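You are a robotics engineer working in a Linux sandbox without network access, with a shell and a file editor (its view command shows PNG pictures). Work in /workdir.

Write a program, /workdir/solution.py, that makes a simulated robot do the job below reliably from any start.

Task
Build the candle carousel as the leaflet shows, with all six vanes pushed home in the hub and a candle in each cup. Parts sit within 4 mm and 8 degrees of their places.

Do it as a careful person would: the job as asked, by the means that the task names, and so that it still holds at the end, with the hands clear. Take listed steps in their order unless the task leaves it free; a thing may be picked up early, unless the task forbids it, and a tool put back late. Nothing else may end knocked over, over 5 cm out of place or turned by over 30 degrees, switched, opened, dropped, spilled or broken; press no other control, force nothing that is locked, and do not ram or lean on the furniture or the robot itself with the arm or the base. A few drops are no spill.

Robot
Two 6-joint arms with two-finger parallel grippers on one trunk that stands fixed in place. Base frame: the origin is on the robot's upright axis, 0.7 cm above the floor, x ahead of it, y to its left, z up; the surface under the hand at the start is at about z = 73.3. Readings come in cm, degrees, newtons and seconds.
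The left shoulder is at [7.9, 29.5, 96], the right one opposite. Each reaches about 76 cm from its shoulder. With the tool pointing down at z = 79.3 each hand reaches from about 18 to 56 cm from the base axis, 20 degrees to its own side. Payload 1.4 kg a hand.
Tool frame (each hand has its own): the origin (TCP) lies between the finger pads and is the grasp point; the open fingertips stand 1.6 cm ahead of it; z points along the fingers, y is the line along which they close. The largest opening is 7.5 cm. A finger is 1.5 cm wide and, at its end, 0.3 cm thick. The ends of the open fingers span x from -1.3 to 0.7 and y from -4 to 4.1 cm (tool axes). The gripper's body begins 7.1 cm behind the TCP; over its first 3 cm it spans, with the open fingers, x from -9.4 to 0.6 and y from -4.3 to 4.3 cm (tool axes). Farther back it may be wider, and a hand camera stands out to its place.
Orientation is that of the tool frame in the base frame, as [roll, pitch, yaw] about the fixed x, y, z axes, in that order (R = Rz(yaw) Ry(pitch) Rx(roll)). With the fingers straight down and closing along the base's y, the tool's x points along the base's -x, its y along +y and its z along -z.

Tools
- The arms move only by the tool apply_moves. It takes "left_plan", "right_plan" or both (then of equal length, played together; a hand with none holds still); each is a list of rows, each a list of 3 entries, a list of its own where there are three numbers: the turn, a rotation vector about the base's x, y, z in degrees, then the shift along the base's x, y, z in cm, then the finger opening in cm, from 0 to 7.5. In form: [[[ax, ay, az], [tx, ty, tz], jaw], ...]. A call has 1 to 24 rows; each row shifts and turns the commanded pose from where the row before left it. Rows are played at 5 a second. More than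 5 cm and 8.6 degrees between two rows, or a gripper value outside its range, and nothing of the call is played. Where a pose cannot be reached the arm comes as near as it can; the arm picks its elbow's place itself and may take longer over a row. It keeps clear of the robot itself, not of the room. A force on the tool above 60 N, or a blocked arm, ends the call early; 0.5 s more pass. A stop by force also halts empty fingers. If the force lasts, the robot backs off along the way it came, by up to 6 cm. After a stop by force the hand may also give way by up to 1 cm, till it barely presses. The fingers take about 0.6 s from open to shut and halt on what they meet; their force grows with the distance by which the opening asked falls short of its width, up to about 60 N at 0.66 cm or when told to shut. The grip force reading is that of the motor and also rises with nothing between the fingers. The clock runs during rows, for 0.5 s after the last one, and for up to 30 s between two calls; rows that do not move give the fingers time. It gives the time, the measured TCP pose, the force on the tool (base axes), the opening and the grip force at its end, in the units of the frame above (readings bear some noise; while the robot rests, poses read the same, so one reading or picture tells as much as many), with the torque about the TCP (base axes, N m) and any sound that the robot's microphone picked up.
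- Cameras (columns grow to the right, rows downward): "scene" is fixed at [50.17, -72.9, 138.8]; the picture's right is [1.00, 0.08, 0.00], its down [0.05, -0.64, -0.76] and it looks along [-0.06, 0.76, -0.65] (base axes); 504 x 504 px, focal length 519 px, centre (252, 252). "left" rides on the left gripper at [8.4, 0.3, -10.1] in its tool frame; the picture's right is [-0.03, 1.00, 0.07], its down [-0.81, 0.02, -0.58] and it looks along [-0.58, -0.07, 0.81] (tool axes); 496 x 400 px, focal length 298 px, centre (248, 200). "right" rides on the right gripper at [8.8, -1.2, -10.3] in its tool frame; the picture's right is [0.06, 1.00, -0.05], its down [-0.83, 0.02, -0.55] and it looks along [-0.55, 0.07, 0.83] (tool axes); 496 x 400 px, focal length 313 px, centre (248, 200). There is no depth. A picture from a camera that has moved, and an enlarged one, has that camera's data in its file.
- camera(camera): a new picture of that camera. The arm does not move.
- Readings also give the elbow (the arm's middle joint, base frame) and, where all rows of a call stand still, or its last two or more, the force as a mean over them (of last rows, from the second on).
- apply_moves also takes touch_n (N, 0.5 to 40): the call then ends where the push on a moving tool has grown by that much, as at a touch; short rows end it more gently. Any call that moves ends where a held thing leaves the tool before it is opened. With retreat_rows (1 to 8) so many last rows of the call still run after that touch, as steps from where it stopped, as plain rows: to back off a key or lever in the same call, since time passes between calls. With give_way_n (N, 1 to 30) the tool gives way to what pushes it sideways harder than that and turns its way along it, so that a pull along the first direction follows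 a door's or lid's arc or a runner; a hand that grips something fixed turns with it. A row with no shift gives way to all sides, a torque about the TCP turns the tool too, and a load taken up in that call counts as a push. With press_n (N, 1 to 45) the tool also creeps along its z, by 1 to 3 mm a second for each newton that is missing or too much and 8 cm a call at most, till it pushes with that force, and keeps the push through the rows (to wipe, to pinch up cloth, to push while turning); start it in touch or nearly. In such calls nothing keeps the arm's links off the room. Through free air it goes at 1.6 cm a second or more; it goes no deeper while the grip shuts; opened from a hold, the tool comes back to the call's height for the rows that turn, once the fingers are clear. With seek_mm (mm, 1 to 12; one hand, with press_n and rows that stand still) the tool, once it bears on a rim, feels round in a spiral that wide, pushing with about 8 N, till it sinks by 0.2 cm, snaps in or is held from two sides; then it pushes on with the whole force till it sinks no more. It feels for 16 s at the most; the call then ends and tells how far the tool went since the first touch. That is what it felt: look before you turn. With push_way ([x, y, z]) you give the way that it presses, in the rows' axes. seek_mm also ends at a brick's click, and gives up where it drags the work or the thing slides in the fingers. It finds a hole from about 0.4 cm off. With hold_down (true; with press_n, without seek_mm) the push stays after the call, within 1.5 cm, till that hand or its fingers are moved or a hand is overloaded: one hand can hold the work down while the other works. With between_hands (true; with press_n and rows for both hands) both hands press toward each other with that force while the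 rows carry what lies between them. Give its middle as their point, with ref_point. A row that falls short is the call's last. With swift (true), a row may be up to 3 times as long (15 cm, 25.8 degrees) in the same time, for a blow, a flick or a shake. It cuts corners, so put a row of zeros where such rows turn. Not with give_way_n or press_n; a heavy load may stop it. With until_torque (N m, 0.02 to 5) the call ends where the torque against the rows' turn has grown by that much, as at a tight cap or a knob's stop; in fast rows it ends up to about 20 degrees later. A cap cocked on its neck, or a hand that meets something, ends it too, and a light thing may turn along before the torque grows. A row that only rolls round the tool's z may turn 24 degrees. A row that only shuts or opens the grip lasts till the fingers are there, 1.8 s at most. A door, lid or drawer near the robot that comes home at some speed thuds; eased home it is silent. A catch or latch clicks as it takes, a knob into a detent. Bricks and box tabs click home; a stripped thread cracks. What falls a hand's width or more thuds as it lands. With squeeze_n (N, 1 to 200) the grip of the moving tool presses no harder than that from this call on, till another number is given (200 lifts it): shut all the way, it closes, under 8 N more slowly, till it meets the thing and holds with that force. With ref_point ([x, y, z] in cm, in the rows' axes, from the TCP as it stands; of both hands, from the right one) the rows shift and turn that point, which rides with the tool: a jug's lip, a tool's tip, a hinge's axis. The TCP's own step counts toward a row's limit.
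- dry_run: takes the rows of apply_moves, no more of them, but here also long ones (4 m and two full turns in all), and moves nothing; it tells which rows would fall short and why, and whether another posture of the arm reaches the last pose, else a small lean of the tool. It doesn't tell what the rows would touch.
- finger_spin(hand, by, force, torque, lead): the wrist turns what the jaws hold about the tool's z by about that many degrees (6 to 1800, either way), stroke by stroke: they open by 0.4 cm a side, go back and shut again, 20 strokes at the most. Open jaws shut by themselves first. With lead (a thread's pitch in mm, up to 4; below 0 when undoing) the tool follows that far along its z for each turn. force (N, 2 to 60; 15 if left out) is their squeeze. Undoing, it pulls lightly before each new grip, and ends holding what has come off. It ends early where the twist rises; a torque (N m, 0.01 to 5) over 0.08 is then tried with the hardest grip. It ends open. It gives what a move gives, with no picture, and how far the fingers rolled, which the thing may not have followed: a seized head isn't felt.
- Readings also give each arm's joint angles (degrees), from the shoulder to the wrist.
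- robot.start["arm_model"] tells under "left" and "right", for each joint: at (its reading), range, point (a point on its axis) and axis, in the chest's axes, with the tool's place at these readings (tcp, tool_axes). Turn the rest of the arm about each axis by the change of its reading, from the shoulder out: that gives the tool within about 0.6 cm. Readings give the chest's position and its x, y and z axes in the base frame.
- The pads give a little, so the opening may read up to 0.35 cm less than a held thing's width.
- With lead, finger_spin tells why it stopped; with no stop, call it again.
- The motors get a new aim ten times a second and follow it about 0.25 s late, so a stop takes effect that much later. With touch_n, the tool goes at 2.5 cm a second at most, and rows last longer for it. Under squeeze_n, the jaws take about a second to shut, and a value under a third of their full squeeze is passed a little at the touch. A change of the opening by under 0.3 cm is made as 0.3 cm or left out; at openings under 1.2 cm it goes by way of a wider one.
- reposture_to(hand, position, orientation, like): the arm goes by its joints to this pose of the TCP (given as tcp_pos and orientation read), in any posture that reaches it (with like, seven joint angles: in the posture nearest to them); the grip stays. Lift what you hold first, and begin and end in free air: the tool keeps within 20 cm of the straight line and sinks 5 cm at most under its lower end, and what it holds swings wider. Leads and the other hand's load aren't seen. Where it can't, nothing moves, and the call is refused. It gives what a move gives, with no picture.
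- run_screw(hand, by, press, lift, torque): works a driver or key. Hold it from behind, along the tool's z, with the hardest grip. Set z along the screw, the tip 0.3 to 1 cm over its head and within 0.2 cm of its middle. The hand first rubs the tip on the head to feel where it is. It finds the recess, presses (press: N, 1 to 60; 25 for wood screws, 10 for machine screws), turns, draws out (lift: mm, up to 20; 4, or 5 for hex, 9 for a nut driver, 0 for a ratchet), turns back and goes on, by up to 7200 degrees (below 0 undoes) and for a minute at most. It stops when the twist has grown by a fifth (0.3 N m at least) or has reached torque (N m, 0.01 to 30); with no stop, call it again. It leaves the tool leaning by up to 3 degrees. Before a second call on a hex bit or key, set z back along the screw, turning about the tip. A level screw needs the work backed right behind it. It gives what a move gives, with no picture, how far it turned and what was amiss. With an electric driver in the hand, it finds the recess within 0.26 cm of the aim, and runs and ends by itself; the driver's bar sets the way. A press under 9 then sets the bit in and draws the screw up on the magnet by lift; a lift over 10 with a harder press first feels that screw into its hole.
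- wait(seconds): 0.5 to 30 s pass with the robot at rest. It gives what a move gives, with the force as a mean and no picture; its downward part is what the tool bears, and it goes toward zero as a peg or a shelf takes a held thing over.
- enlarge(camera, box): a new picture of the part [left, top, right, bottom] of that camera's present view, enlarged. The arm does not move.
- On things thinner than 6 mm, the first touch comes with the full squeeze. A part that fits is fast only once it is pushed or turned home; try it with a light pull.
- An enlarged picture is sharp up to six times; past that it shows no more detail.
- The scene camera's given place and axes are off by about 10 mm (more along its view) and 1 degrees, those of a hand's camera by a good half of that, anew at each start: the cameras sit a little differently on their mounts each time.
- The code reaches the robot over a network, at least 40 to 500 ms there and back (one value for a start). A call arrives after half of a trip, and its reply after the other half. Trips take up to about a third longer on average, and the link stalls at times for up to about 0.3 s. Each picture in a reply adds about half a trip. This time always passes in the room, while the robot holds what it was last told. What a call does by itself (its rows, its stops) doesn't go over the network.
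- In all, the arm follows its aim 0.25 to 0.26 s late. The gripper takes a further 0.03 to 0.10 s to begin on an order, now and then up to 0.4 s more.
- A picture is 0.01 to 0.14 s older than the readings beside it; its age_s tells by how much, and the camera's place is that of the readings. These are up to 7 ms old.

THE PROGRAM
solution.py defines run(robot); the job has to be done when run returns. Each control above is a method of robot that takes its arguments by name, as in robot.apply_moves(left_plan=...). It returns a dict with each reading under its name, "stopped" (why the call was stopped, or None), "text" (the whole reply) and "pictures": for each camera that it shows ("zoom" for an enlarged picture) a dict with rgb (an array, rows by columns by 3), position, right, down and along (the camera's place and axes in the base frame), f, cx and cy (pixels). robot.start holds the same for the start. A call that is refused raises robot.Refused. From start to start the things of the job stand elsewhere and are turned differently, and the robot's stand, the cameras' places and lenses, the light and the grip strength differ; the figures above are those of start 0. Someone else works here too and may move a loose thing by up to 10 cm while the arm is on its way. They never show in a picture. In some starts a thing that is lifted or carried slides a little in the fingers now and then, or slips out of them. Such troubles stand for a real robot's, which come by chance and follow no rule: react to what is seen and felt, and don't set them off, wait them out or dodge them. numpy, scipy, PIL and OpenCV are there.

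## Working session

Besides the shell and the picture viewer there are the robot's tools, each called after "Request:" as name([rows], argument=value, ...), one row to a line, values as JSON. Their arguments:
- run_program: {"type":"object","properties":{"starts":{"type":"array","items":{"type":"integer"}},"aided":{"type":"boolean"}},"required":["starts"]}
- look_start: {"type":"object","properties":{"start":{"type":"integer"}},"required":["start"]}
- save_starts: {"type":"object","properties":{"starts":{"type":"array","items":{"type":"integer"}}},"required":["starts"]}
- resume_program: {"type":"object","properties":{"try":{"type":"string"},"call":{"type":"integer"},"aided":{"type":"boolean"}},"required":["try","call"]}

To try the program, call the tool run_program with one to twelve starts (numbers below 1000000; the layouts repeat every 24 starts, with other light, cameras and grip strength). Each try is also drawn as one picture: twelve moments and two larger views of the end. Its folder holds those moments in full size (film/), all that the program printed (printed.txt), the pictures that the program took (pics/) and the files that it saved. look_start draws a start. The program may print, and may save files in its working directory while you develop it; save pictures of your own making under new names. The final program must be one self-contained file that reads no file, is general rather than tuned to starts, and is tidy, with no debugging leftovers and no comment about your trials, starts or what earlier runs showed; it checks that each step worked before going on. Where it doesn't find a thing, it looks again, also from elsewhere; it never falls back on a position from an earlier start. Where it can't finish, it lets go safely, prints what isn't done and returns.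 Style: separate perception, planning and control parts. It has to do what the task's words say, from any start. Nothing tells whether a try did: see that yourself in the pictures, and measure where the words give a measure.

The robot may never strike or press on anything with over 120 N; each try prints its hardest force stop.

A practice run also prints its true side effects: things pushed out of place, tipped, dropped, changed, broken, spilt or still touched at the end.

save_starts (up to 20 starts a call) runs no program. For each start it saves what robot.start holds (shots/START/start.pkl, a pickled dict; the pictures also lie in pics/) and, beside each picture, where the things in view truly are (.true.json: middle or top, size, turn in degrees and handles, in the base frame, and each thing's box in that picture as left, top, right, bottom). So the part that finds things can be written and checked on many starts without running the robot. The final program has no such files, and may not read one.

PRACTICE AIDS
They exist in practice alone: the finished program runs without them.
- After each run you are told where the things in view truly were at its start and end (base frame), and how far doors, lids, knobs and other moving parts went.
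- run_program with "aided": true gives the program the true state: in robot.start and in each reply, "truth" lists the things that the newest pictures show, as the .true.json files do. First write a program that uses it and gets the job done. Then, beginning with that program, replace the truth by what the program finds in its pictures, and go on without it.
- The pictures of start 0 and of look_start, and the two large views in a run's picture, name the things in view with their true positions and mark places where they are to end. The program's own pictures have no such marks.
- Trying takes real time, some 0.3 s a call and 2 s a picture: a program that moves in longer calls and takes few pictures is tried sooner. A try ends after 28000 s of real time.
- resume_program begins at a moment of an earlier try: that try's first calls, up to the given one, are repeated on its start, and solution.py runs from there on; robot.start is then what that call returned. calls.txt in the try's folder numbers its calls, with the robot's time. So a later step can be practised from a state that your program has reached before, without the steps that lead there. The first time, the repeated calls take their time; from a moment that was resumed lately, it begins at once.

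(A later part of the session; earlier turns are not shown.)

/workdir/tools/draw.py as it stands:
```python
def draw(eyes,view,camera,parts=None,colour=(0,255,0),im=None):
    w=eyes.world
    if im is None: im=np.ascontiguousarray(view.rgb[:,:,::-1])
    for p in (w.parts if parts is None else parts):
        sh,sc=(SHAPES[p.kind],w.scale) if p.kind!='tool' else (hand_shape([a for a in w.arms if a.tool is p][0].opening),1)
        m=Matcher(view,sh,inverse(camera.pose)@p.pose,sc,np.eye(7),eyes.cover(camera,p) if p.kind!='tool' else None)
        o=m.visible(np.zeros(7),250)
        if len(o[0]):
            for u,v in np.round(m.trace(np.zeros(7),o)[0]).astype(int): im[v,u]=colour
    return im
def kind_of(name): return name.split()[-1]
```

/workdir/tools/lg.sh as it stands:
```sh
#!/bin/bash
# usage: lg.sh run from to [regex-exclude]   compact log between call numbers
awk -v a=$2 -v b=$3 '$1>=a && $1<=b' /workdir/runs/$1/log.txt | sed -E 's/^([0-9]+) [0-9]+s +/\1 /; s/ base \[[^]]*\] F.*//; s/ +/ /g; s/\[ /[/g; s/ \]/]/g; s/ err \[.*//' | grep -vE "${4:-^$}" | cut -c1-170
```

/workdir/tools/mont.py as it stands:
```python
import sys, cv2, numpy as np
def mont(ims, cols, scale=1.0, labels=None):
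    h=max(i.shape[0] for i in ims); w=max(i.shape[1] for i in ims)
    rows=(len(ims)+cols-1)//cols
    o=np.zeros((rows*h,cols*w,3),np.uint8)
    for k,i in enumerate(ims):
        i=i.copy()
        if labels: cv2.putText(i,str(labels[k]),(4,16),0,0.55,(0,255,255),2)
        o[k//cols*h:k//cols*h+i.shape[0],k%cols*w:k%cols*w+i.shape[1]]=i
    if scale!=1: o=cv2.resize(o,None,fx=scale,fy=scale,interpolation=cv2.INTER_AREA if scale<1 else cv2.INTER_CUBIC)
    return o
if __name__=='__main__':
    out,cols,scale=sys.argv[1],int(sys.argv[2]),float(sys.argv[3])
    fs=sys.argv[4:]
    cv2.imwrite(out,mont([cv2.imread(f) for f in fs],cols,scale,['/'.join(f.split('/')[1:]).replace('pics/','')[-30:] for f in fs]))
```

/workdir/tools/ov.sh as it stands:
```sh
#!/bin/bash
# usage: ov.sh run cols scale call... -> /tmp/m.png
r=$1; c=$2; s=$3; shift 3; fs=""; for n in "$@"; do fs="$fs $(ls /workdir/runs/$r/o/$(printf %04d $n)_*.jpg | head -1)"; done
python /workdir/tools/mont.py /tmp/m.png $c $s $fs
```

```bash
cd /workdir && ls runs/033_start18/ runs/033_start18/o | head -30; tools/ov.sh 033_start18 4 0.7 602 603 618 619 620 621 626 627 646 651 654 667; tools/lg.sh 033_start18 575 616 | head -60; grep -n -i "truth\|true" runs/033_start18/*.txt -l
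```

```text
runs/033_start18/:
calls.txt
ck
film
film.png
log.txt
o
pics
printed.txt
solution.py

runs/033_start18/o:
0022_scene.jpg
0023_scene.jpg
0043_left.jpg
0046_left.jpg
0049_left.jpg
0052_left.jpg
0059_right.jpg
0062_right.jpg
0065_right.jpg
0068_right.jpg
0073_left.jpg
0076_left.jpg
0080_left.jpg
0085_scene.jpg
0088_left.jpg
0089_right.jpg
0094_left.jpg
0095_right.jpg
575 see scene base True q0.83 n194 s1 [-0.07 0. 0.01 0.02 -0. -0.03]
577 glide left 3 [50.67 8.42 99.6] q [-26. 36. 54. 60. -1. 3.]
579 glide right 1 [39.47 -11.12 109.17] q [23. 11. 70. 70. 20. -31.]
580 see left turntable False q0.57 n125 s27 [0.18 0.13 0.02 -1.44 -3.58 0.55]
580 see left hub True q0.88 n234 s0 [-0.02 -0.01 0.08 -0.95 -0.7 -0.11]
581 see right turntable True q0.63 n297 s20 [-0.04 -0.08 -0.03 1.06 -0.21 3.19]
581 see right hub True q0.95 n265 s3 [0.12 -0.12 -0.1 -0.01 -0.18 0.31]
583 glide left 1 [51.88 8.07 99.8] q [-26. 46. 36. 70. -1. 2.]
593 steer 10 False 2.1->2.8 [0.05 -0.01 0.77 -0.77 -1.36 -0.03]
594 see left turntable True q0.59 n154 s3 [-0.14 -0.01 0.08 -0.26 -0.63 0.03]
594 see left hub True q0.87 n233 s6 [0.02 0.06 0.08 -0.69 0.24 0.38]
595 see right turntable True q0.59 n288 s0 [0.01 -0.02 -0. 0.08 -0.11 0.05]
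595 see right hub True q0.94 n262 s8 [-0.02 -0.08 0.09 0.53 -0.19 -0.53]
599 steer 4 True 1.3->1.0 [-0.01 -0. -1.09 -0.17 0.22 0.02]
601 glide left 1 [51.92 8.33 98.75] q [-26. 49. 32. 73. -1. 2.]
601 * hub at 0.25 [-0.04 0.06 0.25 0.73 0.75 0.02]
602 see left turntable True q0.61 n157 s3 [0.04 0.06 0.13 -0.27 -0.02 0.05]
602 see left hub True q0.88 n233 s2 [0.01 0.01 -0.01 0.13 0.16 0.23]
603 see right turntable True q0.60 n288 s0 [0.01 -0.01 0. 0. 0. 0.09]
603 see right hub True q0.94 n262 s5 [0. -0.06 0.06 0.35 -0.16 -0.39]
613 steer 10 False 2.5->5.4 [0.08 0.04 -4.92 2.66 2.56 0.38]
615 glide left 1 [51.63 8.58 97.83] q [-25. 57. 18. 82. -3. 3.]
615 * hub at -0.4 [-0.66 0.27 -0.7 0.44 4.48 -0.23]
runs/033_start18/log.txtls: cannot access '/workdir/runs/033_start18/o/0620_*.jpg': No such file or directory
ls: cannot access '/workdir/runs/033_start18/o/0646_*.jpg': No such file or directory
```

View /tmp/m.png

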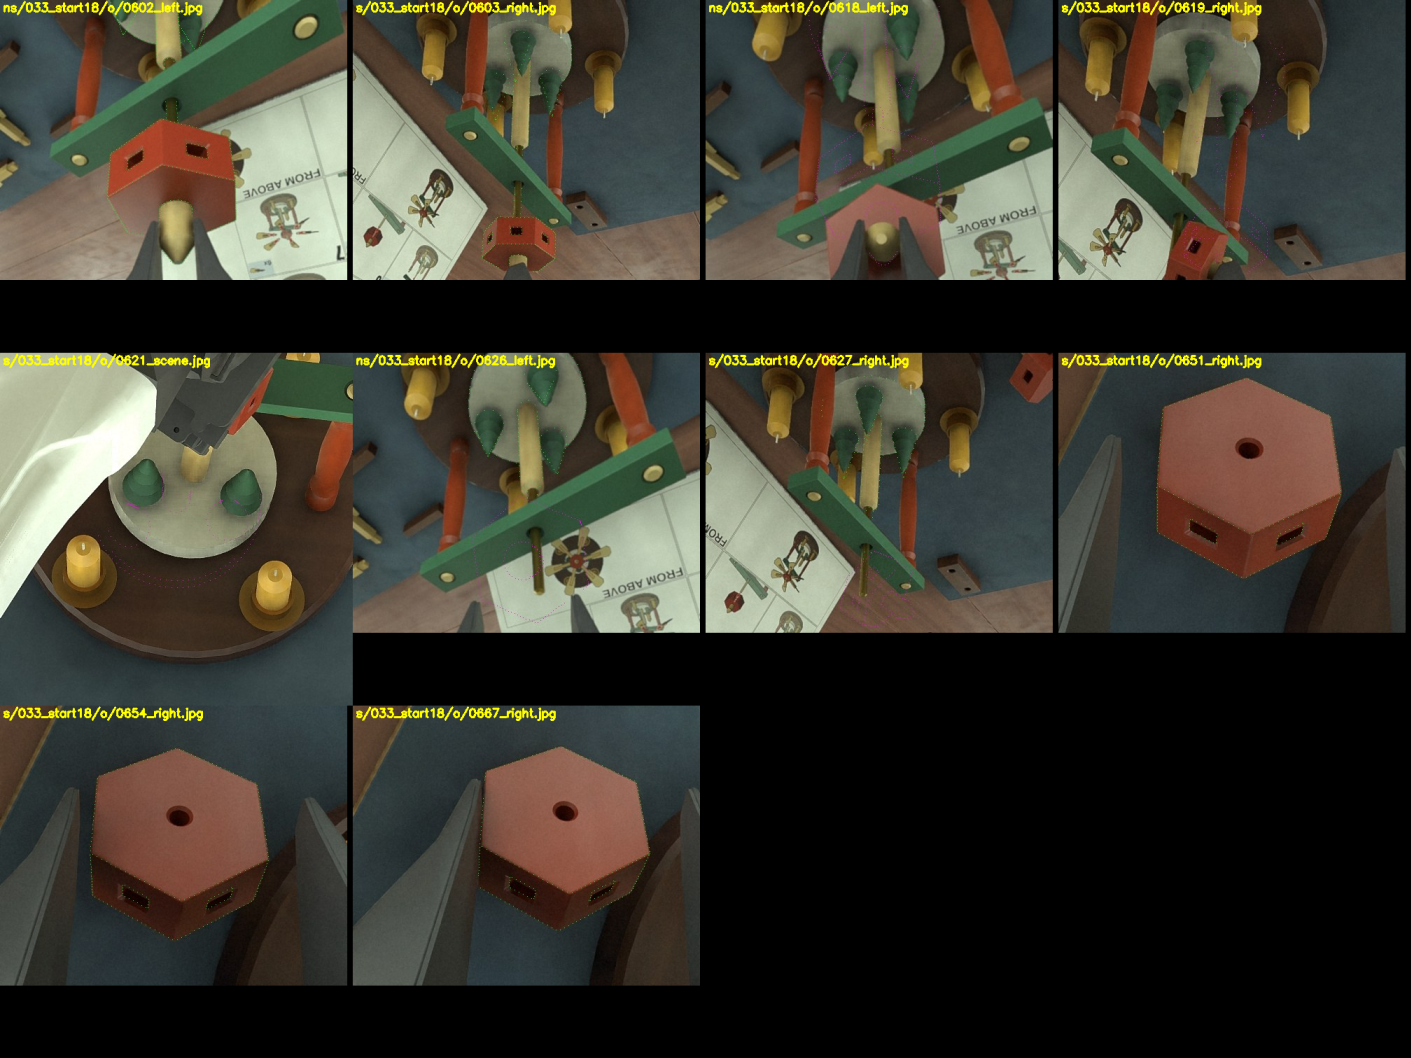

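```bash
cd /workdir && sed -n 600,616p runs/033_start18/calls.txt | cut -c1-260; cat tools/dev.py | head -150
```

```text
600 683.9 s dry_run
601 685.7 s apply_moves
602 685.9 s enlarge
603 686.3 s enlarge
604 687.7 s apply_moves
605 689.0 s apply_moves
606 690.3 s apply_moves
607 691.6 s apply_moves
608 692.8 s apply_moves
609 694.4 s apply_moves
610 695.7 s apply_moves
611 697.0 s apply_moves
612 698.3 s apply_moves
613 699.5 s apply_moves
614 699.7 s dry_run
615 704.6 s apply_moves
616 704.8 s dry_run
# dev harness: exec'd after the sources inside module 'sol'
import pickle, time, os, sys, traceback
np.set_printoptions(precision=2,suppress=True,linewidth=220)
exec(open('/workdir/tools/draw.py').read())
LOG=open('log.txt','w',buffering=1); T0=time.time(); os.makedirs('o',exist_ok=True); os.makedirs('ck',exist_ok=True)
class G: credits=[]; dump=0.62; fit=None; n=0; truth=None; last=None; view=None; job=None; wait=0; saved=0; width={}; mock=None
def log(*a): print('%d %ds'%(G.n,time.time()-T0),*a,file=LOG)
class Proxy:
    def __init__(s,r): s.__dict__['r']=r
    def __reduce__(s): return (getproxy,())
    def __getattr__(s,k):
        v=getattr(s.r,k)
        if k in('start','Refused'): return v
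        def f(**kw):
            t=time.time(); r=v(**kw); G.n+=1; G.wait+=time.time()-t
            if r.get('truth'):
                G.truth=[t for t in G.truth or [] if not any(u['name']==t['name'] and length(np.subtract(u['centre'],t['centre']))<1 for u in r['truth'])]+r['truth']
            if k=='dry_run' and 'short' in r['text']: log('  TEXT dry',r['text'])
            if k=='apply_moves':
                G.last=r
                extra=[l for l in r['text'].split('\n') if l and not l.startswith(('time','left_','right_','chest','left joints','right joints','stops so far'))]
                if extra or r['stopped']: log('  TEXT',r['stopped'],extra)
            return r
        return f
def getproxy(): return G.proxy
def hook(cls,name):
    def deco(f):
        old=getattr(cls,name) if isinstance(cls,type) else cls[name]
        new=lambda *a,**k: f(old,*a,**k)
        setattr(cls,name,new) if isinstance(cls,type) else cls.__setitem__(name,new)
    return deco
def flush():
    if G.view: cv2.imwrite('o/%04d_%s.jpg'%tuple(G.view[:2]),G.view[3],[1,88]); G.view=None
@hook(Matcher,'best')
def _(old,s,*a,**k):
    G.fit=old(s,*a,**k); G.prior=s.relative; G.credits=G.credits[-9:]+[round(float(G.fit.credit),2) if G.fit else 0]; return G.fit
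@hook(Eyes,'match')
def _(old,s,view,cam,part,*a,**k):
    pk=None if G.mock else pickle.dumps((s.world,cam,part)); G.fit=None
    r=old(s,view,cam,part,*a,**k); f=G.fit
    if f and f.support>=25 and (f.merit<G.dump and (part.kind=='tool' or f.relative[2,3]<30)): pickle.dump((pk,dict(png=cv2.imencode('.png',view.rgb)[1],f=view.f,cx=view.centre[0]+.5,cy=view.centre[1]+.5)),open('ck/m%04d_%s.pkl'%(G.n,part.kind),'wb'))
    if not G.view or G.view[2] is not view: flush(); G.view=[G.n,cam.kind,view,np.ascontiguousarray(view.rgb[:,:,::-1])]
    draw(s,view,cam,[part],(0,255,0) if r else (255,0,255),G.view[3])
    if f: log('    see',cam.kind,part.kind,r,'q%.2f n%d s%.0f'%(f.quality,f.support,f.surprise),gap(G.prior,f.relative))
    return r
@hook(Eyes,'discover')
def _(old,s,view,cam,*a,**k):
    pickle.dump((s.world,dict(rgb=view.rgb,f=view.f,cx=view.centre[0]+.5,cy=view.centre[1]+.5),cam,a,k),open('ck/disc%04d.pkl'%G.n,'wb'))
    r=old(s,view,cam,*a,**k); log('discover',cam.kind,len(s.world.parts),'missing',[k for k in LOOKS for _ in range(LOOKS[k].count-len(s.world.of_kind(k)))]); return r
@hook(Eyes,'locate_camera')
def _(old,s,arm,views):
    m=arm.camera.local; r=old(s,arm,views); log('mount',arm.side,gap(m,arm.camera.local),'q%.2f'%G.fit.quality); return r
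@hook(Servo,'steer')
def _(old,s,goal,point,w,*a,**k):
    e=lambda: gap(s.arm.tool.pose@shift(*point),goal@shift(*point)); e0=e(); n=G.n; r=old(s,goal,point,w,*a,**k)
    log('   steer',G.n-n,r,'%.1f->%.1f'%(length(w@e0),length(w@e())),e()); return r
@hook(Servo,'glide')
def _(old,s,qs,*a,**k):
    r=old(s,qs,*a,**k); log('   glide',s.arm.side,len(qs),s.arm.tool.pose[:3,3],'q',s.arm.q.round(),'err',qs[-1]-s.arm.q); return r
@hook(Servo,'grip')
def _(old,s,o,**k):
    r=old(s,o,**k); log('   grip',round(o,2),s.arm.opening,G.last[s.arm.side+'_grasp_force']); return r
@hook(Hands,'close_on')
def _(old,s,arm,part,g,*a,**k):
    G.width[arm]=g.width; T=part.pose@g.local; log(' TAKE',arm.side,part.kind,s.world.middle(part),'cost %.1f'%g.cost,'tilt %.0f'%angle_between(T[:3,2],-Z),'yaw %.0f'%(heading(T[:3,1])-90),np.array(g.hold.spot),g.pinch); return old(s,arm,part,g,*a,**k)
@hook(globals(),'plan_fetch')
def _(old,*a):
    t=time.time(); r=old(*a); log(' PLAN %.1f'%r.cost,r.arm.side,'relay',r.relay and r.relay.hold.spot,('S'+r.part.kind[0])*r.staged+'%.1fs'%(time.time()-t)) if r else log(' PLAN none'); return r
@hook(Eyes,'regain')
def _(old,s,view,cam,part,*a,**k):
    f=G.fit; p=part.pose; r=old(s,view,cam,part,*a,**k); log('    regain',cam.kind,part.kind,r,'from %.2f'%f.merit if f else '',gap(p,part.pose) if r else ''); G.fit=G.fit if r else f; return r
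@hook(Eyes,'vet')
def _(old,s,cam,part):
    G.fit=None; r=old(s,cam,part); log('    vet',cam.kind,part.kind,part in s.world.parts,'lying'*bool(abs(part.pose[2,2])<.5),G.credits[-2:]); return r
@hook(World,'forget')
def _(old,s,part):
    log('  FORGET',part.kind,s.middle(part)); return old(s,part)
@hook(Job,'step')
def _(old,s):
    seat=s.next_seat(); checkpoint(s,'before '+(seat.kind if seat else 'end'))
    try: return old(s)
    except Trouble as t: log('TROUBLE',t,[f.name for f in traceback.extract_tb(t.__traceback__) if f.name!='_']); raise
@hook(Job,'take_stock')
def _(old,s,thorough):
    checkpoint(s,'stock')
    try: return old(s,thorough)
    except Trouble as t: log('TROUBLE',t,[f.name for f in traceback.extract_tb(t.__traceback__) if f.name!='_']); raise
def whole(robot,resume=None,stock=False):
    j=begin(robot,resume)
    if not resume: j.wake(); j.survey(); truth_check(j)
    if stock: j.take_stock(False)
    j.build(); j.withdraw(); u=[s.kind for s in j.seats if not s.done]; log('RESULT',u or 'built'); print(u or 'built')
def report(s,what,part,h):
    log('  *',part.kind,what,gap(h,part.pose),'base',s.world.base.local[:2,3],'F',G.last['left_ft_force'],G.last['right_ft_force'])
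Hands.report=report
Frame.astray=False; Arm.flex=np.zeros(6); Arm.grasp=None; Job.vane_force=8; Job.straightenings=0
def checkpoint(job,tag,extra=None):
    if G.mock: return log('CHECKPOINT',tag)
    for e in job.eyes.lenses.values(): e.__dict__.pop('halved',None)
    lenses=job.eyes.lenses; job.eyes.lenses={k:dict(rgb=v.rgb,f=v.f,cx=v.centre[0]+.5,cy=v.centre[1]+.5) for k,v in lenses.items()}
    pickle.dump((job,extra),open('ck/%04d.pkl'%G.n,'wb')); job.eyes.lenses=lenses; log('CHECKPOINT',tag,'scale %.4f'%job.world.scale)
def truth_check(job):
    out=[]
    for p in job.world.parts:
        c=[np.array(x['centre'])-job.world.middle(p) for x in G.truth or [] if kind_of(x['name'])==p.kind]
        if c: out.append('%s%s'%(p.kind[:2],min(c,key=length).round(1)))
    log('truth-est',' '.join(out))
def begin(robot,resume=None):
    G.proxy=Proxy(robot)
    if resume:
        G.job,extra=pickle.load(open('/workdir/runs/%s/ck/%04d.pkl'%resume,'rb')); G.n=resume[1]
        G.job.eyes.lenses={k:View(v) for k,v in G.job.eyes.lenses.items()}; G.extra=extra
        for a in G.job.world.arms: a.outward=np.sign(a.kinematics.shoulder[1])
        G.job.world.__dict__.setdefault('tried',[])
        for a,b in zip(G.job.seats,leaflet()): a.lock,a.sway=b.lock,b.sway
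        G.last={'left_ft_force':0,'right_ft_force':0}
    else: G.job=Job(G.proxy)
    return G.job
def devrun(robot):
    try: experiment(robot)
    except Exception: log(traceback.format_exc()); print(traceback.format_exc()[-300:])
    flush(); log('END cpu %.0f wait %.0f'%(time.process_time(),G.wait))
```

```bash
cd /workdir && tools/lg.sh 033_start18 688 792 "dry|apply|move|see |regain " | head -70; tools/ov.sh 033_start18 4 0.7 670 671 673 675 680 682 685 703
```

```text
688 * candle reinspected [None, False, None, False, None] [0.07 0. 1.24] [0. 0. 0. -0. -0. -0.]
688 FORGET candle [46.75 24.97 79.42]
688 * candle inspected [False, False] [0.03 0. 0.24] [0. 0. 0. -0. -0. -0.]
691 * candle reinspected [False, False, False, False, None] [0.03 0. 0.15] [0. 0. 0. 0. 0. 0.]
691 FORGET candle [56.2 26.49 79.41]
691 * post inspected [False, False] [0.03 0. 0.04] [0. 0. 0. 0. 0. 0.]
691 * post inspected [False, False] [0.01 0. 0.1] [0. 0. 0. 0. -0. -0.]
691 * bridge inspected [False, False] [0.02 0.01 0.96] [0. 0. 0. 0. -0. 0.]
694 * bridge reinspected [False, False, False, False, False] [0.02 0.01 0.59] [0. 0. 0. -0. -0. 0.]
694 FORGET bridge [52.34 20.05 90.12]
699 vet scene base True [0.15, 0.12]
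700 vet scene bridge True [0.94, 0.93]
701 vet scene candle True [0.9, 0.9]
702 vet scene candle True [0.99, 0.92]
703 FORGET candle [58.23 -8.87 74.38]
703 vet scene candle False lying [0.4, 0.47]
703 discover scene 15 missing ['candle']
707 glide left 1 [25.39 54.68 105.18] q [51. -1. 89. 67. -0. 1.]
709 glide right 1 [41.3 -0.15 91.74] q [39. 34. 74. 51. -0. -0.]
711 vet right base True [0.28, 0.22]
712 FORGET bridge [60. 9.05 75.27]
712 vet right bridge False [0.13, 0.11]
713 vet right bridge True [0.73, 0.36]
714 FORGET candle [50.79 5.41 76.82]
714 vet right candle False [0.73, 0.75]
715 FORGET candle [63.8 5.18 76.49]
715 vet right candle False [0.41, 0.39]
716 FORGET candle [64.55 5.51 75.92]
716 vet right candle False [0.4, 0.46]
717 FORGET candle [51.47 5.98 76.21]
717 vet right candle False lying [0.63, 0.66]
718 FORGET candle [47.89 -8.45 77.42]
718 vet right candle False lying [0.36, 0.39]
719 FORGET candle [55.49 -8.29 77.15]
719 vet right candle False lying [0.45, 0.36]
720 FORGET candle [50.48 5.16 77.09]
720 vet right candle False lying [0.73, 0.7]
721 FORGET candle [67.11 6.6 73.36]
721 vet right candle False lying [0.4, 0.44]
721 discover right 15 missing ['candle']
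723 vet right base True [0.19, 0.14]
724 FORGET candle [50.81 5.4 76.82]
724 vet right candle False [0.54, 0.76]
725 FORGET candle [64.55 5.46 75.95]
725 vet right candle False [0.37, 0.41]
726 FORGET candle [51.47 5.93 76.24]
726 vet right candle False lying [0.65, 0.69]
727 FORGET candle [47.87 -8.48 77.45]
727 vet right candle False lying [0.41, 0.4]
728 FORGET candle [55.54 -8.41 77.11]
728 vet right candle False lying [0.4, 0.42]
728 discover right 15 missing ['candle']
732 glide right 1 [25.38 -55.21 106.52] q [-51. -2. 88. 68. 1. -2.]
736 glide left 1 [40.7 28.15 95.67] q [-4. 16. 90. 61. 1. -3.]
738 vet left base True [0.2, 0.2]
739 vet left candle True [0.89, 0.58]
739 discover left 16 missing []
739 CHECKPOINT before candle scale 0.9583
739 PLAN 2.8 left relay None 4.0s
739 TAKE left candle [60.63 13.57 78.4] cost 1.8 tilt 41 yaw 19 [0. 0. 4.2] [-0.15 0. 1.03]
741 glide left 3 [60.03 13.49 86.51] q [-23. 47. 69. 26. 26. -35.]
744 glide left 1 [61.11 13.35 84.74] q [-22. 49. 71. 21. 24. -35.]
750 steer 5 False 4.0->3.5 [-0.96 0. -2.73 1.66 1.88 3.23]
752 glide left 1 [62.62 13.37 84.81] q [-22. 50. 70. 16. 26. -34.]
757 steer 5 False 31.9->29.2 [-2.4 0.27 -4.22 2.63 4.79 1.48]
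763 steer 5 False 31.2->30.0 [-2.44 0.34 -4.34 2.34 3.77 1.56]
763 * tool grasping [2.39 -0.29 4.29 -2.34 -3.77 -1.56]
763 TROUBLE the fingers do not get to the candle ['step', 'fit_from_above', 'fetch', 'pick_up', '<lambda>', 'close_on']
763 CHECKPOINT stock scale 0.9582
770 glide left 2 [35.08 32.46 103.7] q [11. -9. 101. 63. -22. 42.]ls: cannot access '/workdir/runs/033_start18/o/0703_*.jpg': No such file or directory
```

View /tmp/m.png

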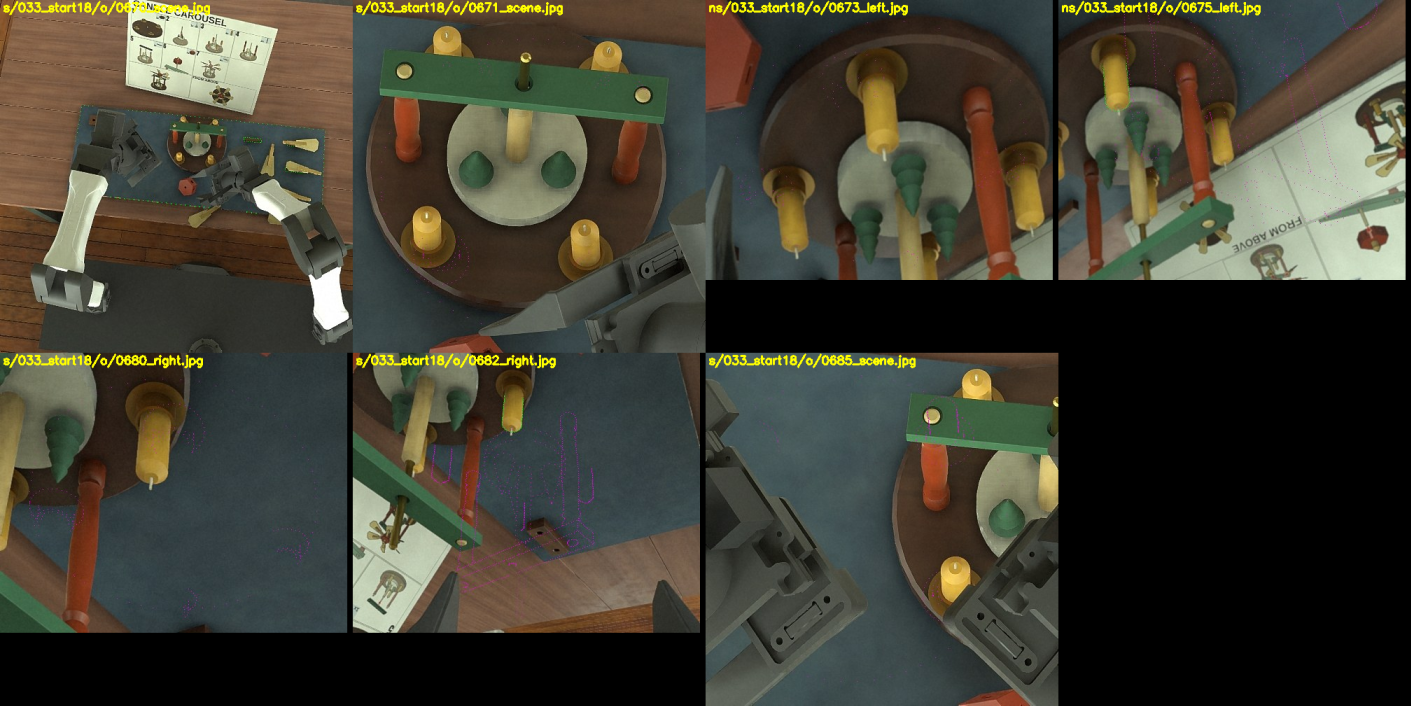

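```bash
cd /workdir && cat src/d_view.py src/e_fit.py src/f_belief.py; cat tools/common.py
```

```text
# ----------------------------------------------------------------------------------------
# Perception: pictures, fitting shapes to them, and one joint estimate of where things are.
# ----------------------------------------------------------------------------------------

# Each paint's hue and its leeway, then its least and greatest saturation.
PAINTS = {PLAIN: (0, 181, 0, 1), WOOD: (40, 26, 0.1, 0.75), WAX: (42, 24, 0.35, 1),
          RED: (3, 24, 0.42, 1), GREEN: (125, 55, 0.1, 1), WHITE: (0, 181, 0, 0.3),
          BRASS: (42, 24, 0.2, 1), BROWN: (20, 40, 0.05, 1), GREY: (0, 181, 0, 0.3)}


class View:
    """One picture with its lens; the camera's pose is kept elsewhere."""

    def __init__(self, picture):
        self.rgb = picture["rgb"]
        self.f = picture["f"]
        self.centre = np.array([picture["cx"], picture["cy"]]) - 0.5
        self.size = np.array(self.rgb.shape[1::-1])
        levels = cv2.GaussianBlur(self.rgb.astype(np.float32), (0, 0), 0.9)
        around = cv2.GaussianBlur(levels, (0, 0), 4) + 20
        gx, gy = (cv2.Scharr(levels, -1, i, 1 - i) / (32 * around) for i in (1, 0))
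        gx, gy = (cv2.transform(g, 1.6 * np.eye(3) - 1 / 3) for g in (gx, gy))
        self.tensor = cv2.merge([cv2.transform(g, np.ones((1, 3)))
                                 for g in (gx * gx, gx * gy, gy * gy)])
        hue, saturation, _ = cv2.split(cv2.cvtColor(levels, cv2.COLOR_RGB2HSV))
        by_hue = sum((abs(wrap(np.arange(361) - middle)) < leeway) << paint
                     for paint, (middle, leeway, _, _) in PAINTS.items())
        by_saturation = sum((abs(np.linspace(0, 1, 101) - (low + high) / 2) <= (high - low) / 2)
                            << paint for paint, (_, _, low, high) in PAINTS.items())
        self.paints = np.uint16(by_hue[np.int16(hue)] & by_saturation[np.int16(saturation * 100)])

    @cached_property
    def halved(self):
        cx, cy = (self.centre + 0.5) / 2
        rgb = cv2.resize(self.rgb, None, fx=0.5, fy=0.5, interpolation=cv2.INTER_AREA)
        return View({"rgb": rgb, "f": self.f / 2, "cx": cx, "cy": cy})

    def pixels(self, points):
        return self.centre + self.f * points[..., :2] / np.maximum(points[..., 2:], 0.5)

    def rays(self, pixels):
        return np.c_[(pixels - self.centre) / self.f, np.ones(len(pixels))]

    def shows(self, pixels, border=3):
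        return np.all((pixels > border) & (pixels < self.size - 1 - border), -1)

    def contrast(self, pixels, normals):
        """Strength of the edges across the given normals; pixels is a 2-d array of points."""
        t = cv2.remap(self.tensor, np.float32(pixels), None, cv2.INTER_LINEAR)
        nx, ny = np.moveaxis(np.float32(normals), -1, 0)
        across = t[..., 0] * nx * nx + 2 * t[..., 1] * nx * ny + t[..., 2] * ny * ny
        return np.sqrt(np.abs(across)) - np.sqrt(np.abs(t[..., 0] + t[..., 2] - across))

    def painted(self, pixels, paint):
        """A weight that is low where the colour can't be the given paint."""
        flags = cv2.remap(self.paints, np.float32(pixels), None, cv2.INTER_NEAREST)
        return np.float32([0.2, 1])[(flags >> np.uint16(paint)) & 1]

    def likeness(self, pixels, normals, paint):
        """How much the picture looks like the border of something with the given paint."""
        c = np.maximum(self.contrast(pixels, normals), 0)
        return c / (c + 0.04) * self.painted(pixels - 2.5 * normals, paint)

    def edges_near(self, pixels, normals, paint, reach):
        """Offsets and strengths of the edges met along each normal."""
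        steps = np.arange(-reach - 1, reach + 2.0)
        line = pixels[:, None] + steps[:, None] * normals[:, None]
        aside = (normals[:, ::-1] * (1, -1))[:, None]
        c = sum(self.contrast(line + k * aside, normals[:, None]) for k in (-1.3, 0, 1.3)) / 3
        before, here, after = c[:, :-2], c[:, 1:-1], c[:, 2:]
        peak = (here > before) & (here >= after) & (here > 0.008)
        offsets = steps[1:-1] + peak * 0.5 * (after - before) / (2 * here - before - after + 1e-9)
        inside = self.painted(line[:, 1:-1] - 2.5 * normals[:, None], paint[:, None])
        return offsets, peak * here / (np.abs(here) + 0.04) * inside

    def seeds(self, paint, step, reach):
        """Pixels on a grid that have the given paint and a strong edge within reach."""
        strong = np.uint8(self.tensor[..., 0] + self.tensor[..., 2] > 0.04**2)
        near = cv2.dilate(strong, np.ones((2 * reach + 1,) * 2))
        return step * np.argwhere(((self.paints >> paint) & near)[::step, ::step])[:, ::-1]


def camera_pose(picture):
    return pose(np.array([picture[k] for k in ("right", "down", "along")]).T, picture["position"])


@dataclass
class Fit:
    """Where a shape lies before a camera, and how well the picture bears that out."""
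    relative: np.ndarray
    information: np.ndarray
    pull: np.ndarray
    quality: float
    wholeness: float
    support: int
    surprise: float

    @property
    def merit(self):
        return self.quality * min(1.0, 0.8 + self.support / 300) - 0.004 * self.surprise

    @property
    def credit(self):
        """A stricter merit, for fits that come out of a wide search."""
        return min(self.merit, self.wholeness)


def all_round(scores, normals):
    """A mean of scores along an outline that is high only if it is so on every side."""
    weights = np.maximum(level(np.arange(0, 360, 60))[:, :2] @ normals.T, 0)**4 + 0.01
    return np.prod((weights / weights.sum(1, keepdims=True)) @ scores, 0)**(1 / 6)


class Matcher:
    """Aligns a shape's outline with the edges of a view.

    The seven unknowns are a nudge of the pose, in camera axes, and the change of size.
    `hidden` tells which points, in camera coordinates, other things cover."""

    def __init__(self, view, shape, relative, scale, spread, hidden=None):
        self.view, self.shape, self.hidden = view, shape, hidden
        self.relative, self.scale = relative, scale
        self.spread = spread + 1e-8 * np.eye(7)
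        self.stiffness = np.linalg.inv(self.spread)

    def visible(self, change, most):
        """The part of the shape's outline that the view should show."""
        relative, scale = nudge(self.relative, change[:6]), self.scale + change[6]
        outline = self.shape.outline(inverse(relative)[:3, 3] / scale)
        points = apply(relative, scale * outline[0])
        keep = np.flatnonzero(self.view.shows(self.view.pixels(points)) & (points[:, 2] > 2))
        keep = keep[::len(keep) // (2 * most) + 1]
        if self.hidden and len(keep):
            keep = keep[~self.hidden(points[keep])]
        return [column[keep[::len(keep) // most + 1]] for column in outline]

    def trace(self, change, outline):
        """Outline pixels, their normals, paints, depths and slopes against the unknowns."""
        relative, scale = nudge(self.relative, change[:6]), self.scale + change[6]
        arms, along, outward = (column @ relative[:3, :3].T for column in outline[:3])
        points = scale * arms + relative[:3, 3]
        pixels = self.view.pixels(points)
        normals = unit(self.view.pixels(points + 0.01 * along) - pixels)[:, ::-1] * (1, -1)
        normals[np.sum(normals * (self.view.pixels(points + 0.01 * outward) - pixels), 1) < 0] *= -1
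        depth = points[:, 2:]
        slope = np.c_[normals, -np.sum(normals * points[:, :2] / depth, 1)] * self.view.f / depth
        slopes = np.c_[slope, np.radians(np.cross(scale * arms, slope)), np.sum(slope * arms, 1)]
        return pixels, normals, outline[3] * outward.any(1), depth[:, 0], slopes

    def slides(self, change, count):
        """Starting values that slide the whole outline onto strong edges."""
        pixels, normals, paint, depth, _ = self.trace(change, self.visible(change, 120))
        if len(pixels) < 12:
            return []
        f, relative = self.view.f, nudge(self.relative, change[:6])
        ray = self.view.rays(pixels).mean(0)
        slope = np.c_[np.eye(2), -ray[:2]] * f / depth.mean()
        arm = ray * depth.mean() - relative[:3, 3]
        slopes = np.c_[slope, np.radians(np.cross(arm, slope)), slope @ arm / self.scale]
        spread = slopes @ self.spread @ slopes.T + np.eye(2)
        reach = np.minimum(3.5 * np.sqrt(np.diag(spread)), 130)
        if reach.max() < 6:
            return [change]
        step = max(1.5, reach.max() / 40)
        grid = np.stack(np.meshgrid(*(np.arange(-r, r, step) for r in reach)), -1)
        shifts = grid.reshape(-1, 2)
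        score = self.view.likeness(pixels[:, None] + shifts, normals[:, None], paint[:, None])
        score = cv2.GaussianBlur(score.mean(0).reshape(grid.shape[:2]), (0, 0), 1.0)
        peak = (score == cv2.dilate(score, np.ones((5, 5)))).ravel()
        weighted = shifts @ np.linalg.inv(spread)
        score = score.ravel() * peak * np.exp(-0.02 * np.sum(weighted * shifts, 1))
        best = [i for i in np.argsort(-score)[:count] if score[i] > 0.6 * score.max()]
        return [change + self.spread @ slopes.T @ weighted[i] for i in best] + [change]

    def refine(self, change, blurs):
        outline = self.visible(change, 150)
        for blur in (*blurs, 2, 1.3):
            if blur == 2:
                outline = self.visible(change, 400)
            pixels, normals, paint, depth, slopes = self.trace(change, outline)
            if len(pixels) < 12:
                return None
            offsets, strength = self.view.edges_near(pixels, normals, paint, int(2.5 * blur) + 2)
            noise = np.maximum(0.4 * blur, 0.012 * self.view.f / depth)
            trust = min(1.0, 80 / len(pixels)) / noise**2
            # Blur makes a whole outline look a little swollen or shrunk; that is allowed for.
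            swelling = (paint != PLAIN) * (0.4 + 0.008 * self.view.f / depth)
            expected = np.zeros((len(pixels), 1))
            for width in (blur, blur, 0.8 * blur, 0.7 * blur):
                pull = strength * np.exp(-0.5 * ((offsets - expected) / width)**2)
                chosen, weights = offsets[np.arange(len(pixels)), pull.argmax(1)], pull.max(1) * trust
                swollen = weights * swelling / (1 + weights @ swelling**2)
                weighted = slopes.T * weights - np.outer(slopes.T @ (weights * swelling), swollen)
                information = weighted @ slopes
                step = np.linalg.solve(information + self.stiffness,
                                       weighted @ chosen - self.stiffness @ change)
                expected = (slopes @ step + swelling * (swollen @ (chosen - slopes @ step)))[:, None]
            change = change + step
        near = np.abs(offsets - expected) < np.maximum(1.2, 3 * noise)[:, None]
        found = np.minimum((strength * near).max(1) / 0.35, 1)
        return Fit(nudge(self.relative, change[:6]), information,
                   (information + self.stiffness) @ change, found.mean(), all_round(found, normals),
                   len(pixels), change @ self.stiffness @ change)

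    def best(self, good=0.8):
        """The best fit, or None if too little is in view."""
        fits = []
        for change in self.slides(np.zeros(7), 3):
            for blurs in ((3,), (14, 8, 5, 3)):
                if max((fit.merit for fit in fits), default=0) < good:
                    fits += filter(None, [self.refine(change, blurs)])
        return max(fits, key=lambda fit: fit.merit, default=None)

    def scores(self, shifts):
        """How well the outline matches the picture after each of many shifts in space."""
        outline = self.visible(np.zeros(7), 60)
        if len(outline[0]) < 12:
            return np.zeros(len(shifts))
        _, normals, paint, _, _ = self.trace(np.zeros(7), outline)
        points = np.float32(apply(self.relative, self.scale * outline[0]))[:, None]
        return np.concatenate([
            all_round(self.view.likeness(self.view.pixels(points + some), normals[:, None],
                                         paint[:, None]), normals)
            for some in np.array_split(np.float32(shifts), len(shifts) // 5000 + 1)])


class Frame:
    """A camera, a tool or a part, placed in its parent's frame."""

    def __init__(self, kind, parent, local):
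        self.kind, self.parent, self.local = kind, parent, local
        self.slot = None
        self.astray = False

    @property
    def pose(self):
        return self.parent.pose @ self.local if self.parent else self.local

    def slopes(self):
        """The nudge of the local pose for each of this frame's unknowns."""
        return np.eye(6)

    def correct(self, step):
        self.local = nudge(self.local, step)


class Linkage(Frame):
    """An arm's end; its unknowns are the offsets of the joints' readings."""

    def __init__(self, parent, kinematics, q):
        super().__init__("linkage", parent, kinematics.forward(q))
        self.kinematics, self.q, self.offsets = kinematics, q, np.zeros(6)

    def slopes(self):
        return self.kinematics.jacobian(self.q + self.offsets)

    def correct(self, step):
        self.offsets = self.offsets + step
        self.local = self.kinematics.forward(self.q + self.offsets)


class Belief:
    """A Kalman filter over the kit's size and the poses of all frames."""

    def __init__(self):
        self.scale = 1.0
        self.spread = np.array([[0.03**2]])
        self.frames = []

    def add(self, frame, doubt):
        frame.slot = slice(len(self.spread), len(self.spread) + 6)
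        self.spread = np.pad(self.spread, (0, 6))
        self.frames.append(frame)
        self.loosen(frame, doubt)
        return frame

    def remove(self, frame):
        self.spread = np.delete(np.delete(self.spread, frame.slot, 0), frame.slot, 1)
        self.frames.remove(frame)
        for i, each in enumerate(self.frames):
            each.slot = slice(1 + 6 * i, 7 + 6 * i)

    def loosen(self, frame, doubt, about=None):
        """Add doubt in the parent's axes, for shifts and for turns about a point of the parent."""
        root = carry(np.zeros(3) if about is None else frame.local[:3, 3] - about) * doubt
        self.spread[frame.slot, frame.slot] += root @ root.T

    def fade(self, frame, local, doubt, keep=0.0):
        """Draw a frame toward the given local pose, keeping a share of what was known."""
        frame.local = between(local, frame.local, keep)
        self.spread[frame.slot] *= keep
        self.spread[:, frame.slot] *= keep
        self.loosen(frame, np.sqrt(1 - keep**2) * np.array(doubt))

    def slopes(self, frame, seen_from):
        """Slopes, against all unknowns, of a frame's nudge in another's axes and of the size."""
        slopes = np.zeros((7, len(self.spread)))
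        slopes[6, 0] = frame.kind != "tool"
        point, axes = frame.pose[:3, 3], seen_from.pose[:3, :3]
        for link, sign in ((frame, 1), (seen_from, -1)):
            while link:
                outer = link.parent.pose[:3, :3] if link.parent else np.eye(3)
                restate = carry((point - link.pose[:3, 3]) @ outer, axes.T @ outer)
                slopes[:6, link.slot] += sign * restate @ link.slopes()
                link = link.parent
        return slopes

    def relation(self, frame, seen_from):
        """A frame's pose in another frame, and the spread of that pose and of its size."""
        slopes = self.slopes(frame, seen_from)
        return inverse(seen_from.pose) @ frame.pose, slopes @ self.spread @ slopes.T

    def attach(self, frame, parent):
        """From now on the frame moves with the new parent."""
        change = np.eye(len(self.spread))
        change[frame.slot] = self.slopes(frame, parent)[:6]
        self.spread = change @ self.spread @ change.T
        frame.local, frame.parent = inverse(parent.pose) @ frame.pose, parent

    def absorb(self, frame, seen_from, information, pull, noise=0):
        """Take in a finding on a frame's pose in another frame, given in information form;
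        `noise` is the spread of further errors that the finding knows nothing of."""
        slopes = self.slopes(frame, seen_from)
        shared = self.spread @ slopes.T
        gain = shared @ np.linalg.inv(np.eye(7) + information @ (slopes @ shared + noise))
        step = gain @ pull
        spread = self.spread - gain @ information @ shared.T
        self.spread = (spread + spread.T) / 2
        self.scale += step[0]
        for each in self.frames:
            each.correct(step[each.slot])


import glob,sys,pickle,json,time
for _f in sorted(glob.glob('/workdir/src/*.py')): exec(compile(open(_f).read(),_f,'exec'))
sys.path.insert(0,'/workdir/tools'); from mont import mont
np.set_printoptions(precision=2,suppress=True,linewidth=200)
exec(open('/workdir/tools/draw.py').read())

import types
_m=types.ModuleType('sol'); _m.__dict__.update(globals()); _m.getproxy=lambda: None; sys.modules['sol']=_m
def load(run,call=None):
    f='/workdir/runs/%s/ck/%04d.pkl'%(run,call) if call is not None else sorted(glob.glob('/workdir/runs/%s/ck/0*.pkl'%run))[0]
    j=pickle.load(open(f,'rb'))[0]; j.eyes.lenses={k:View(v) for k,v in j.eyes.lenses.items()}; return j
def loadm(f):
    pk,v=pickle.load(open(f,'rb')); w,cam,part=pickle.loads(pk); v['rgb']=cv2.imdecode(v['png'],1); e=Eyes.__new__(Eyes); e.world=w
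    return e,View(v),cam,part
def loadd(f):
    w,v,cam,a,k=pickle.load(open(f,'rb')); e=Eyes.__new__(Eyes); e.world=w
    return e,View(v),cam
```

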